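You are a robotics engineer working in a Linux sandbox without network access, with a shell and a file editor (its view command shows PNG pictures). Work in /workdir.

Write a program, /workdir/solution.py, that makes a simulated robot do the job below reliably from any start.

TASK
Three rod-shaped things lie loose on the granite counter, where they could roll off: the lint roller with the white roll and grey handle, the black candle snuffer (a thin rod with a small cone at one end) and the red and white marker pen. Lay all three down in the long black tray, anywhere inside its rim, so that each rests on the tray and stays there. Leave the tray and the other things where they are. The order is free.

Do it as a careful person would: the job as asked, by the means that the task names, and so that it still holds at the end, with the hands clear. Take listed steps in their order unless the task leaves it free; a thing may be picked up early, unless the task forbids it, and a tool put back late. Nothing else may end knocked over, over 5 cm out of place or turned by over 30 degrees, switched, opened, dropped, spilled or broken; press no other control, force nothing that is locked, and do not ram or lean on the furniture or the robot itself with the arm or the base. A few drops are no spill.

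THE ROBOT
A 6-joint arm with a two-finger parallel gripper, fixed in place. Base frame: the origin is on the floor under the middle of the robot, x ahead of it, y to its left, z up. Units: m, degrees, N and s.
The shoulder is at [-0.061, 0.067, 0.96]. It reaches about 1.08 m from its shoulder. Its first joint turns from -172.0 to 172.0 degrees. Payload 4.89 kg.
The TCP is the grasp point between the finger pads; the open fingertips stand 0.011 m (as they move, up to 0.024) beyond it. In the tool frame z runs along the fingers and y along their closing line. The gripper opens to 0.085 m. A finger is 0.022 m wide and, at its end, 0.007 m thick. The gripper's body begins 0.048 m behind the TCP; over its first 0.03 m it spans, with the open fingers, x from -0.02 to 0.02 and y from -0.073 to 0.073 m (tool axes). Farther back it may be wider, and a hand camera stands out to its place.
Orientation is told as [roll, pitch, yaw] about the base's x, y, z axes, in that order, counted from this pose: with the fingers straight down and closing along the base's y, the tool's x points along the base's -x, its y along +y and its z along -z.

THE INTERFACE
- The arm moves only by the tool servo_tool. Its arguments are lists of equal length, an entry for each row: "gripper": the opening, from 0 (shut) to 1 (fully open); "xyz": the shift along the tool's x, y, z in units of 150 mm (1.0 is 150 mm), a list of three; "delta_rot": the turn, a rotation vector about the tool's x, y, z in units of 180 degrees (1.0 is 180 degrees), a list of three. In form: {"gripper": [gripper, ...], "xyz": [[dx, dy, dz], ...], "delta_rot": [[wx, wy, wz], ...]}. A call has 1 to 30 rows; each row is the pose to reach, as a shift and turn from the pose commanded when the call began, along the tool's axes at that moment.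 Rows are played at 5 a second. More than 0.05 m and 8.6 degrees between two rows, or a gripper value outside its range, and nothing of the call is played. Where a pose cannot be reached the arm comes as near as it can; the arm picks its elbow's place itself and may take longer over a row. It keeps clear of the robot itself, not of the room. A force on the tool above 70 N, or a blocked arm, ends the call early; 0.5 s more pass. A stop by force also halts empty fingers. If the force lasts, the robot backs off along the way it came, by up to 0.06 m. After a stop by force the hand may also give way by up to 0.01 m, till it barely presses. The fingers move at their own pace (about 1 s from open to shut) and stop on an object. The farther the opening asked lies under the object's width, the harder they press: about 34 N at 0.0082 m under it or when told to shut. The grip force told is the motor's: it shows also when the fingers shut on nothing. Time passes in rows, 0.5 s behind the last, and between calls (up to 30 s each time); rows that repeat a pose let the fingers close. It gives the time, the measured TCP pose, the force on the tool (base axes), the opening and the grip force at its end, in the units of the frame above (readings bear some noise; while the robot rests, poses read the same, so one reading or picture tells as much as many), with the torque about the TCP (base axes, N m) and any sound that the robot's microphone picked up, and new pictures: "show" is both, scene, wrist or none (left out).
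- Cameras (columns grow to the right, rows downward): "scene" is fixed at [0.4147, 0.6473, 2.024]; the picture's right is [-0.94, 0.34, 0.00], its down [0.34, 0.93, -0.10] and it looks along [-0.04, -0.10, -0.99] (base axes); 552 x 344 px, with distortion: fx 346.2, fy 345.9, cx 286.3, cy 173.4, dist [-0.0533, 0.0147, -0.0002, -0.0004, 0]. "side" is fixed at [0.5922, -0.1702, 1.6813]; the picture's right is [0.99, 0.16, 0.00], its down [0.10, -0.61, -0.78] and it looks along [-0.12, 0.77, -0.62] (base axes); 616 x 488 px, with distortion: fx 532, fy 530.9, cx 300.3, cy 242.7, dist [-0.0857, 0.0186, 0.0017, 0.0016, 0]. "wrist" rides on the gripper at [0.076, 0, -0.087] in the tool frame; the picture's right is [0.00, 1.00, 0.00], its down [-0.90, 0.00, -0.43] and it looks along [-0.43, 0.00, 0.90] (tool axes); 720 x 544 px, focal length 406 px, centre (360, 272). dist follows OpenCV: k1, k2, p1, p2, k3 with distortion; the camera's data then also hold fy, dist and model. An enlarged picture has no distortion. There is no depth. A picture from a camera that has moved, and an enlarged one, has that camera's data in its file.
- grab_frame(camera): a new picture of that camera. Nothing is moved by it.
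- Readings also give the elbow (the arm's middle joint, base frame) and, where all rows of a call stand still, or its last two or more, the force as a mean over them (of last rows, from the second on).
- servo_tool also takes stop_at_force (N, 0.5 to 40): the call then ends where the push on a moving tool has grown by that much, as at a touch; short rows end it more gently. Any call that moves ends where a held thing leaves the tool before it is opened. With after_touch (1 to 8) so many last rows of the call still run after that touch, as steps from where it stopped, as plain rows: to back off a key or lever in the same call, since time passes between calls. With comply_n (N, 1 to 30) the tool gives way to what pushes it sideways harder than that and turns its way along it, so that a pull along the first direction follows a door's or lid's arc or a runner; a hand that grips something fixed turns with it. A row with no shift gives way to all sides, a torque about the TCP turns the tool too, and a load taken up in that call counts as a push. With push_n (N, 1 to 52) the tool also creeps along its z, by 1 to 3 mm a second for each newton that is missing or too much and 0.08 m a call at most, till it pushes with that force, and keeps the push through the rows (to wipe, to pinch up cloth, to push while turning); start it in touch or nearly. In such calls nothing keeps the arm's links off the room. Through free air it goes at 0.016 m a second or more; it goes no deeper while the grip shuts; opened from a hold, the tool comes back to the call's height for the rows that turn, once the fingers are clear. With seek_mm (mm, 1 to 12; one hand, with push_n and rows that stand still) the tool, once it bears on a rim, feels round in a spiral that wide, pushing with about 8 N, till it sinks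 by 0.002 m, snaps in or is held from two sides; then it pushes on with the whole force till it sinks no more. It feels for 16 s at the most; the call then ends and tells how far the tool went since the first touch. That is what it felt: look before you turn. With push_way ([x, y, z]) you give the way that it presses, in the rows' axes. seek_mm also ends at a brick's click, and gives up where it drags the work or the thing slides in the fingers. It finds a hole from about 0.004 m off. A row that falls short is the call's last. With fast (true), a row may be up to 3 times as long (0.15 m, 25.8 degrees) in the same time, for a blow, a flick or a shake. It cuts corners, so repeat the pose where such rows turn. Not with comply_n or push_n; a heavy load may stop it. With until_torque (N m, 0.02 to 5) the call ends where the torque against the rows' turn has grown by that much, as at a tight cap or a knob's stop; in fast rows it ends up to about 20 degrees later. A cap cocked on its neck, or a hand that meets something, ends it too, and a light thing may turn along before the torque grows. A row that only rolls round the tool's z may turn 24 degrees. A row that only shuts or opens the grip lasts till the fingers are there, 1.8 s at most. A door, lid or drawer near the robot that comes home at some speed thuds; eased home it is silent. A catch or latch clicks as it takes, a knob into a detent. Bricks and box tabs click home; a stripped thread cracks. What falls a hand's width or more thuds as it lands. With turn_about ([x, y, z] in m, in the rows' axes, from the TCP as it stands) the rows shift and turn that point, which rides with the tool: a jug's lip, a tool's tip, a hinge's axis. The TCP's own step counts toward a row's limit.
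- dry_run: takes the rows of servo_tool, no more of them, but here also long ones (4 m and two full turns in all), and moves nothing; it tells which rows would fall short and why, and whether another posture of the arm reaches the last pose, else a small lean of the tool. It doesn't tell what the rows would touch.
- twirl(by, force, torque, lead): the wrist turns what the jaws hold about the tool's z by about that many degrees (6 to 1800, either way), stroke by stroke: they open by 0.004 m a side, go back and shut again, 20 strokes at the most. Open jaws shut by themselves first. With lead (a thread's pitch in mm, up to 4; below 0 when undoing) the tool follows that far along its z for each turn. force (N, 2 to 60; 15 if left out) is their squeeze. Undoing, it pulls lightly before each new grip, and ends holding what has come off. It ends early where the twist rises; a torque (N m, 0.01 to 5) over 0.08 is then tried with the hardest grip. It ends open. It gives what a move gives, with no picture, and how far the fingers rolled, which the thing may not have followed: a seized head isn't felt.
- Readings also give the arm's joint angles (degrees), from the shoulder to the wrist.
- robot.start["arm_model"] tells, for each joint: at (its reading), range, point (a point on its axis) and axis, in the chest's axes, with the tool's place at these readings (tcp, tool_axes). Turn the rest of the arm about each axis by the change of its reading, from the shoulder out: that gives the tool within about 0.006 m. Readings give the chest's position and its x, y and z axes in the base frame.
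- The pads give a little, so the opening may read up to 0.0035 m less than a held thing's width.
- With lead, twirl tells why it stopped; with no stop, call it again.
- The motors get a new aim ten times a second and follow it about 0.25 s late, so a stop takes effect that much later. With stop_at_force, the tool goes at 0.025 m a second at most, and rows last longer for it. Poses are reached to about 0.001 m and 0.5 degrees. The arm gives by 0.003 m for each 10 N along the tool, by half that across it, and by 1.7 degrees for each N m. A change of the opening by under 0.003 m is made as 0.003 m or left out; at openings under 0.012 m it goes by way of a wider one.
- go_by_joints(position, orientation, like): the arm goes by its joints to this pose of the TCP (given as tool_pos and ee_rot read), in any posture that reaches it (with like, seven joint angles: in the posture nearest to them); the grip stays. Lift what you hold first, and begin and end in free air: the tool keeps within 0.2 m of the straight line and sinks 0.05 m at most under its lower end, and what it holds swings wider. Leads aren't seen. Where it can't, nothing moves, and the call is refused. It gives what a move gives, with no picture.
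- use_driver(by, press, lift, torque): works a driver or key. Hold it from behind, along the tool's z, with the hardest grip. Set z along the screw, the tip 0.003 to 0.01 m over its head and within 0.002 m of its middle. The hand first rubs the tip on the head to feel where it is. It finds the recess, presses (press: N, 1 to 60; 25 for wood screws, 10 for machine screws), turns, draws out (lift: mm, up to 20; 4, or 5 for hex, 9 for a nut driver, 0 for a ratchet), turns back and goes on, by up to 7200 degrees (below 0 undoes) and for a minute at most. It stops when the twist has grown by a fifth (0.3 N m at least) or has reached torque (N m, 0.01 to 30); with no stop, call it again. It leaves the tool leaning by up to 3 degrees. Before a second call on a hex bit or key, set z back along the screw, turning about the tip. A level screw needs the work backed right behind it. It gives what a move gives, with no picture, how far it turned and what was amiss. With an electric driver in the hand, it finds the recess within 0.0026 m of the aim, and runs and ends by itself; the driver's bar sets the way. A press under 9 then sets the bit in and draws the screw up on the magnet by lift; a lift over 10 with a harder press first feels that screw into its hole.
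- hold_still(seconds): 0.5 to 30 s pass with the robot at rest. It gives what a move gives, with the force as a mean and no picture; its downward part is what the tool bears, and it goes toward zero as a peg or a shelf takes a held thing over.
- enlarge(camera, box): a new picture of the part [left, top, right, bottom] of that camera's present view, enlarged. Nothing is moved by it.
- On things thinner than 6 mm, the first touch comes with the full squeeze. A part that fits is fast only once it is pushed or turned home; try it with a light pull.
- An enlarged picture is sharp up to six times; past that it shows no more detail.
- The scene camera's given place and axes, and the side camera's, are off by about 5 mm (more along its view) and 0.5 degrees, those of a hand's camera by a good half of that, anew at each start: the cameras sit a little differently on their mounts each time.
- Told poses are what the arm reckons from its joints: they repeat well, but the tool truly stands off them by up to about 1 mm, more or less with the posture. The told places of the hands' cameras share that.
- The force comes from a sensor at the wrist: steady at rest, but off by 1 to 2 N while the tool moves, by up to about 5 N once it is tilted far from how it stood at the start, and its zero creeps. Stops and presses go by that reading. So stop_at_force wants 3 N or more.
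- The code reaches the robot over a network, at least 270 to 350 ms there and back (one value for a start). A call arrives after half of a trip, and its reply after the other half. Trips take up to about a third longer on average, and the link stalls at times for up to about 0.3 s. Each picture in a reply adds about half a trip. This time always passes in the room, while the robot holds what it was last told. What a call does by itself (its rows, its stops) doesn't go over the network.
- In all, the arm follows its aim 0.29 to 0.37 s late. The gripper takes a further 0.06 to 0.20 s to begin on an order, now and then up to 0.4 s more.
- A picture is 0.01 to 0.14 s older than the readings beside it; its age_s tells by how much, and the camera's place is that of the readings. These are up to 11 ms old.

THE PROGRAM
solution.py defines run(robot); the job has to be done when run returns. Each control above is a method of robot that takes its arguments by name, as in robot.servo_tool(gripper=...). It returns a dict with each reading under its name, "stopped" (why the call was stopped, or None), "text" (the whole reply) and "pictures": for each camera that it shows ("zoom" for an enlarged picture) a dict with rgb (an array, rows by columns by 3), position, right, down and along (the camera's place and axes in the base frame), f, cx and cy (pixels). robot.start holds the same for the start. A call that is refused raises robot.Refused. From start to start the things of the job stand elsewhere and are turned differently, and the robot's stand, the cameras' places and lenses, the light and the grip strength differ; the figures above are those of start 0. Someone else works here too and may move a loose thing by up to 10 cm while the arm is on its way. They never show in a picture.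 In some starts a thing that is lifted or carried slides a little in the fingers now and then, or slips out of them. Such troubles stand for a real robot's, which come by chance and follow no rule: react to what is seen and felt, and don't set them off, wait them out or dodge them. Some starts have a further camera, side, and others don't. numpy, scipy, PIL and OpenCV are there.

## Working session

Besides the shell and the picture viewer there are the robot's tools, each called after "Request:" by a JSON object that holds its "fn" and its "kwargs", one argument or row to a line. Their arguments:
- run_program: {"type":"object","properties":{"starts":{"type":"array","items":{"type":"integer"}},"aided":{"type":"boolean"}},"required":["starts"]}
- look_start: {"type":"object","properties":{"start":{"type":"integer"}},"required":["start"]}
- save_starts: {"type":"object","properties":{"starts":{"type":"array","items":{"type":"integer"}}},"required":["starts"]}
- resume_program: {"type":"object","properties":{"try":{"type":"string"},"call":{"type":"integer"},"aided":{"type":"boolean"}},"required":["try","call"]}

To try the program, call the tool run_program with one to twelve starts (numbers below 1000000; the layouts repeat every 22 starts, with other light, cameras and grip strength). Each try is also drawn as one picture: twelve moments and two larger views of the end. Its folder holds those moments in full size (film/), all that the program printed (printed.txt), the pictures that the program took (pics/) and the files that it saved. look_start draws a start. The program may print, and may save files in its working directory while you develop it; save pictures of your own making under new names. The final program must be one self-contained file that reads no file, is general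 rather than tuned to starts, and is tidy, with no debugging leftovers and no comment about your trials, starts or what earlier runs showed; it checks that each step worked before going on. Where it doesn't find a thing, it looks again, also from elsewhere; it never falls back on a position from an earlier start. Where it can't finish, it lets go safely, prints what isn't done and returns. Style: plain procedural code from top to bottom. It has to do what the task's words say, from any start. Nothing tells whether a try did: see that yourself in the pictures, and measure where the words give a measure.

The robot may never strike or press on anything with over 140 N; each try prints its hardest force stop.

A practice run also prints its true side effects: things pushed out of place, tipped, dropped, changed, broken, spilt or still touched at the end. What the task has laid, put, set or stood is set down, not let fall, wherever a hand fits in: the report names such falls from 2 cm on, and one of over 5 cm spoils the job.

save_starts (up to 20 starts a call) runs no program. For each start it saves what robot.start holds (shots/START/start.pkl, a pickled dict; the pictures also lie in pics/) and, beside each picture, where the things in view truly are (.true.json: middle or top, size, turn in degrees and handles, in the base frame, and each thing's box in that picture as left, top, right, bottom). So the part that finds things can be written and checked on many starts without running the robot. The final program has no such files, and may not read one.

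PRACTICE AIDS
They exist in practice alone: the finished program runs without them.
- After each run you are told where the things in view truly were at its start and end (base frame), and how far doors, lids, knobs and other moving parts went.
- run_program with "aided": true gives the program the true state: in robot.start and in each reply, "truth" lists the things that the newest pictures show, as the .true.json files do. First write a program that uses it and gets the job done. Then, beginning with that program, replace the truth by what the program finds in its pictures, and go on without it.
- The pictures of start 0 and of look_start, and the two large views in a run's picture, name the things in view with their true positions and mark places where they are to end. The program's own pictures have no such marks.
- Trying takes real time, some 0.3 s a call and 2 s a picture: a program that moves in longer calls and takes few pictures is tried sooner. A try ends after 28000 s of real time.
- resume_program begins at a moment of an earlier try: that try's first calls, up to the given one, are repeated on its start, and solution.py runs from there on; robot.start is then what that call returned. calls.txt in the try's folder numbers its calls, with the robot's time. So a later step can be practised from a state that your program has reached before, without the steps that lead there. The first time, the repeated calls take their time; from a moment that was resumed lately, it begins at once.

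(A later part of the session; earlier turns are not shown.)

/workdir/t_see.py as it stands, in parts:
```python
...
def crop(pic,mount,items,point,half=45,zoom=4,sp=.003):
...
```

```bash
cd /workdir && ls runs/019_start78/pics | grep png | tr '\n' ' '; python - <<'E'
from PIL import Image, ImageDraw
import glob,os
def pic(s,c):
    L=[l.split() for l in open(f'/workdir/runs/019_start{s}/calls.txt')]
    fs=sorted(f for f in glob.glob(f'/workdir/runs/019_start{s}/pics/*.png') if not os.path.basename(f).startswith('000'))
    k=sum(1 for l in L if l[3]=='grab_frame' and int(l[0])<=c)-1
    im=Image.open(fs[k]).convert('RGB').resize((400,302)); ImageDraw.Draw(im).text((4,4),f'{s} call {c}',fill='yellow'); return im
rows=[[(76,3),(76,21),(76,13),(76,16)],[(82,3),(82,21),(82,13),(82,16)],[(86,3),(86,21),(86,13),(86,16)],[(78,66),(78,94),(78,96),(78,98)]]
S=Image.new('RGB',(1600,1208))
for i,r in enumerate(rows):
    for j,a in enumerate(r): S.paste(pic(*a),(400*j,302*i))
S.save('/tmp/inc19.png')
E
```

```text
000_scene.png 000_side.png 000_wrist.png 001_scene.png 003_wrist.png 006_wrist.png 008_wrist.png 011_wrist.png 013_wrist.png 016_wrist.png 020_wrist.png 026_wrist.png 029_wrist.png 031_wrist.png 034_wrist.png 036_wrist.png 039_wrist.png 043_wrist.png 045_wrist.png 046_wrist.png 049_wrist.png 051_wrist.png 054_wrist.png 056_wrist.png 059_wrist.png 061_wrist.png 063_wrist.png 065_wrist.png 073_wrist.png 075_wrist.png 079_wrist.png 082_wrist.png 083_wrist.png 085_wrist.png 087_wrist.png 090_wrist.png 092_wrist.png 094_wrist.png 097_wrist.png 099_wrist.png 101_wrist.png 103_wrist.png 106_wrist.png 108_wrist.png 110_wrist.png 112_wrist.png 115_wrist.png 117_wrist.png 119_wrist.png 130_wrist.png 132_wrist.png 135_wrist.png 137_wrist.png 139_wrist.png 142_wrist.png 145_wrist.png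 147_wrist.png 148_wrist.png 151_wrist.png 153_wrist.png 154_wrist.png 161_wrist.png 163_wrist.png 167_wrist.png 169_wrist.png 170_wrist.png 172_wrist.png 174_wrist.png 176_wrist.png 179_wrist.png 181_wrist.png 183_wrist.png 185_wrist.png 187_wrist.png 189_wrist.png 192_wrist.png 194_wrist.png 196_wrist.png 198_wrist.png 199_wrist.png 206_wrist.png 208_wrist.png 210_wrist.png 212_wrist.png 215_wrist.png 217_wrist.png 
```

View /tmp/inc19.png

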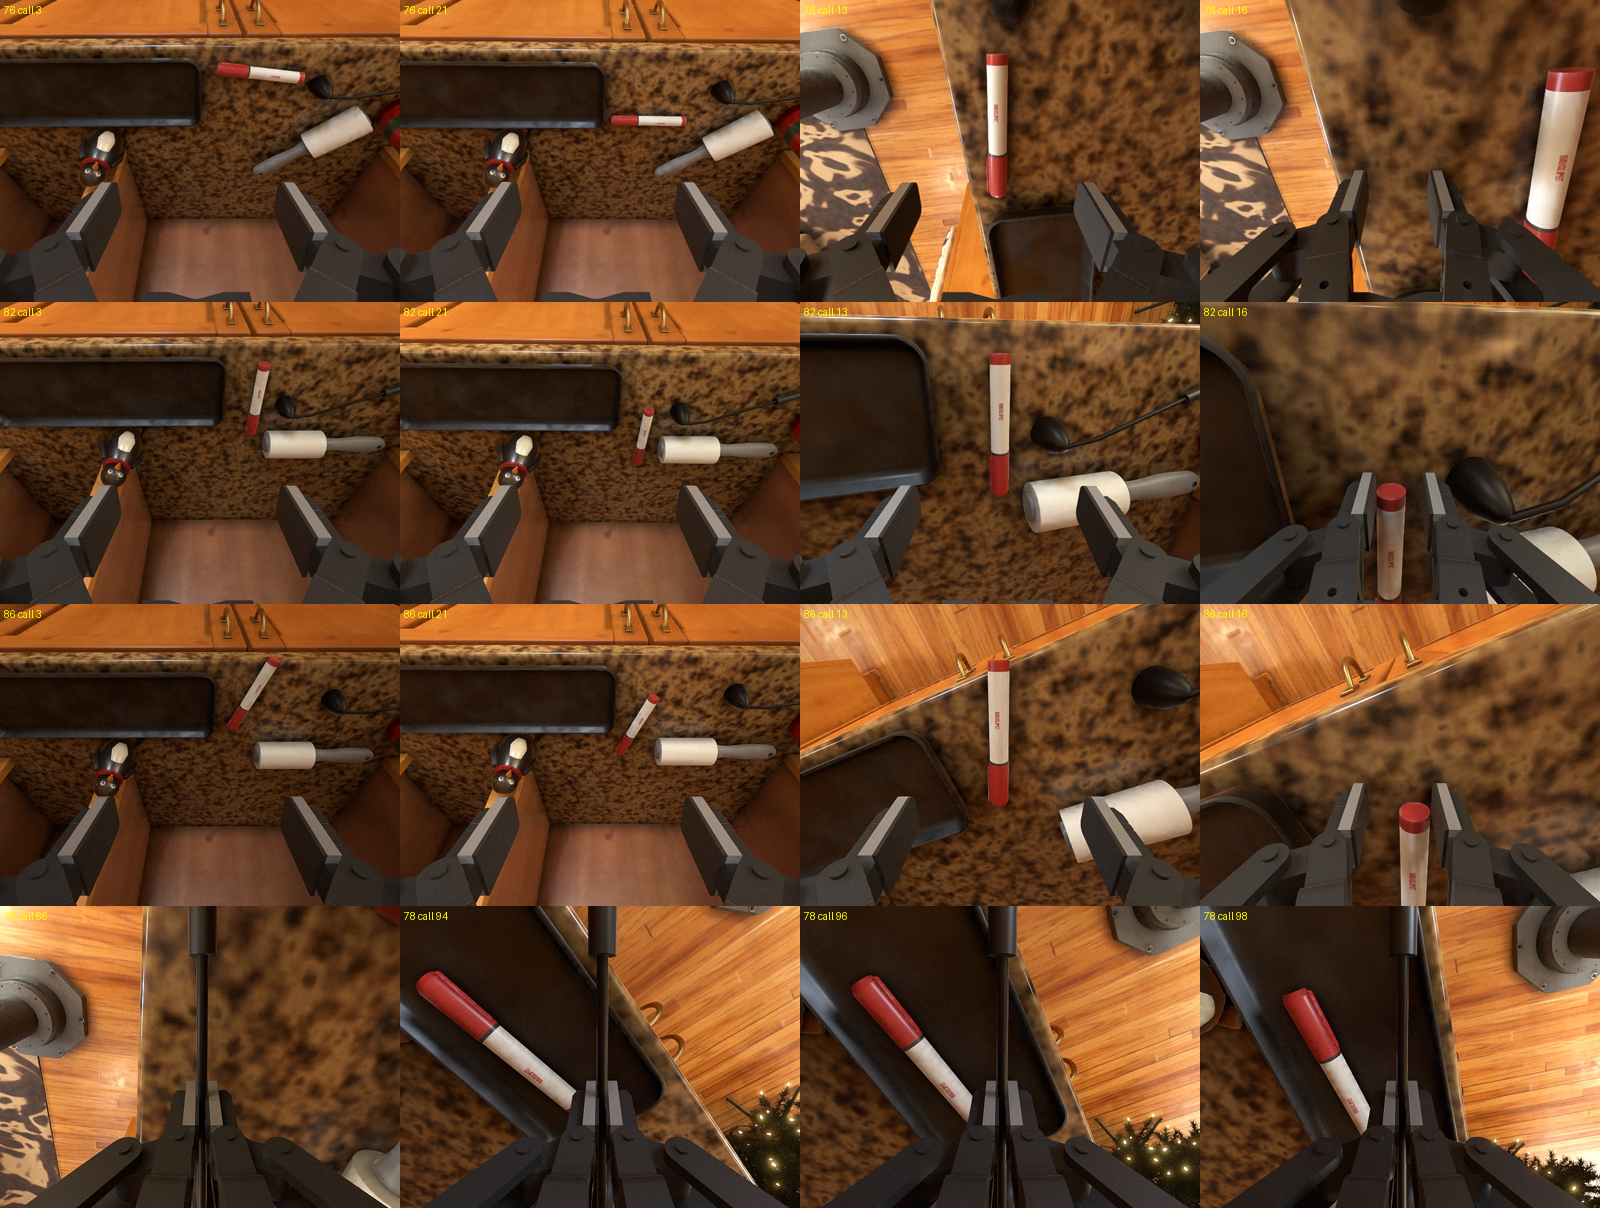

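```bash
cd /workdir && python - <<'E'
from PIL import Image, ImageDraw
import glob
S=Image.new('RGB',(1800,1200))
for i,s in enumerate(range(76,88)):
    f=sorted(glob.glob(f'runs/019_start{s}/pics/*wrist.png'))[-1]
    im=Image.open(f).convert('RGB').crop((120,40,720,340)); ImageDraw.Draw(im).text((4,4),str(s),fill='yellow')
    S.paste(im,(600*(i%3),300*(i//3)))
S.save('/tmp/ends19.png')
E
grep -n "open(\|pickle\|truth" solution.py
```

```text
(no output)
```

View /tmp/ends19.png

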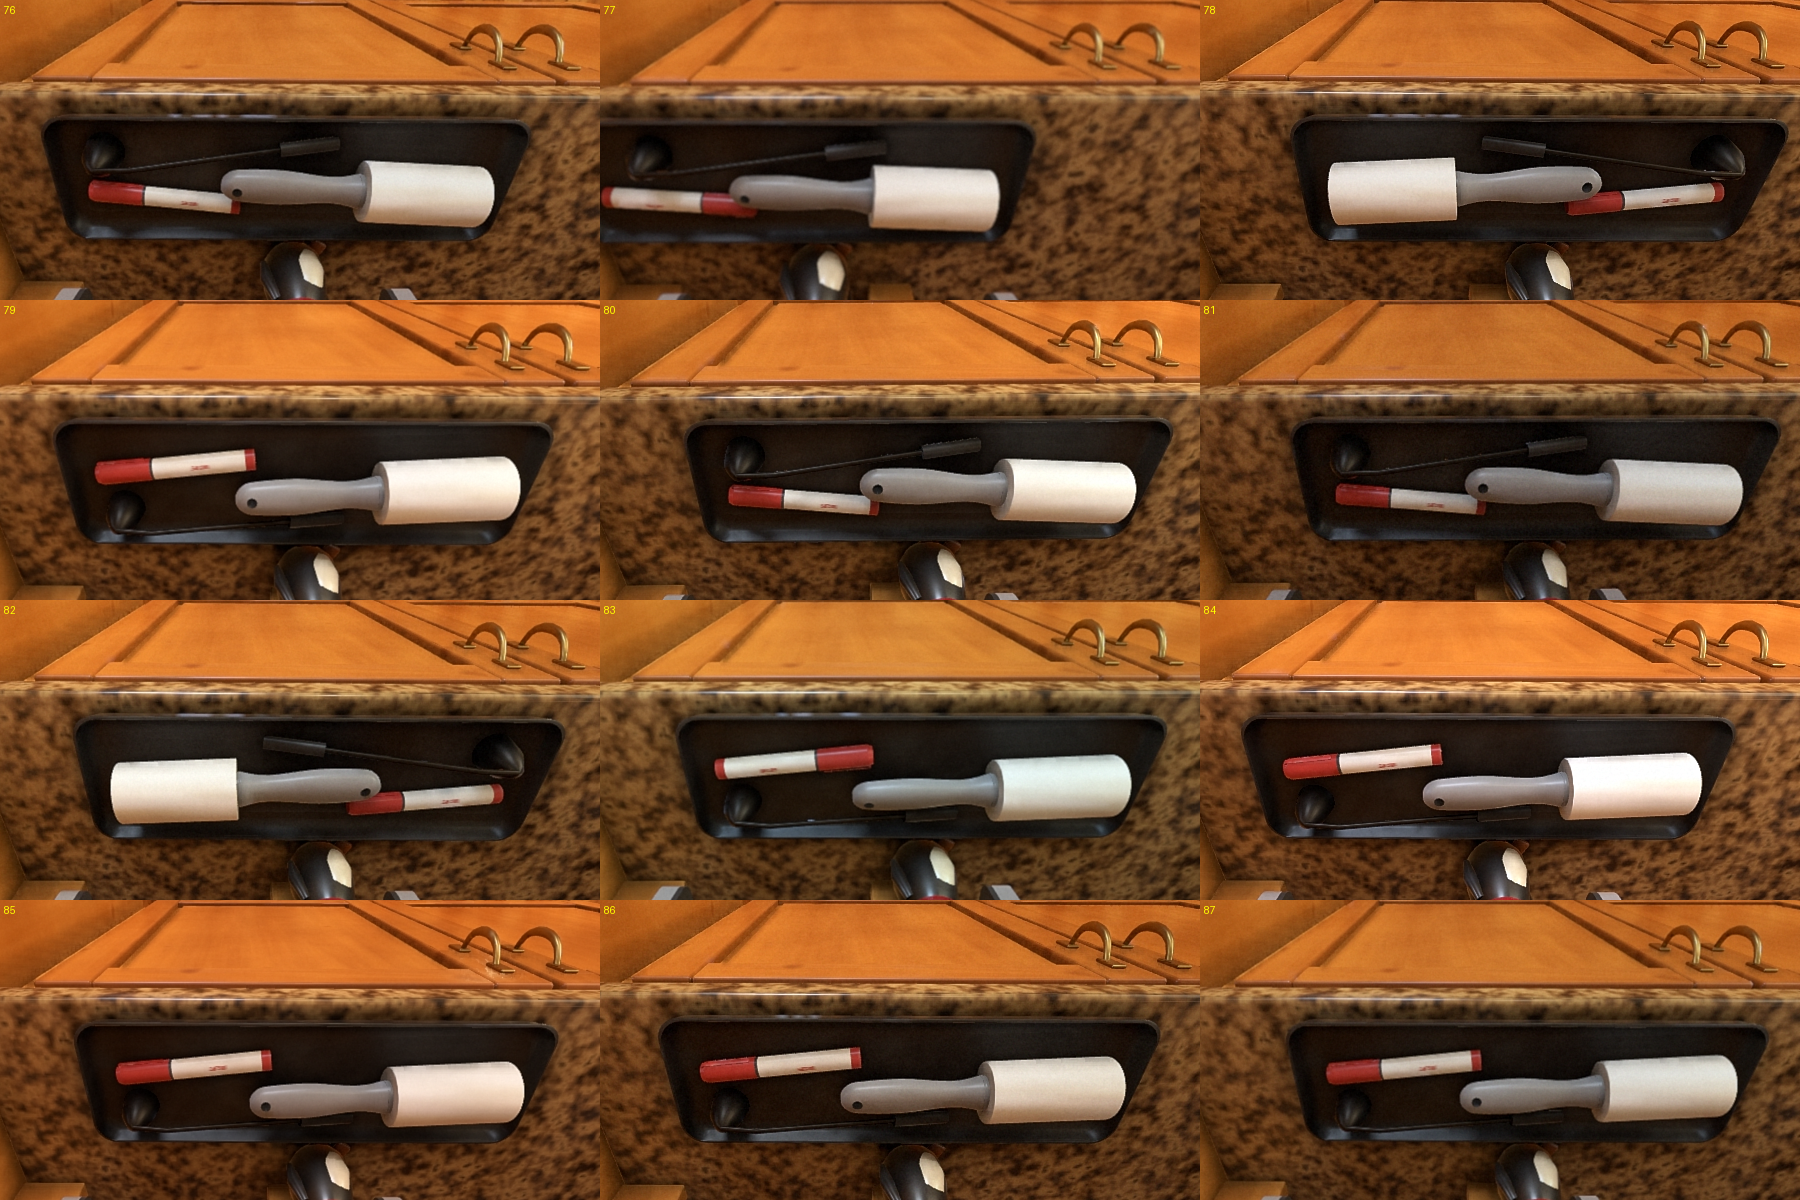

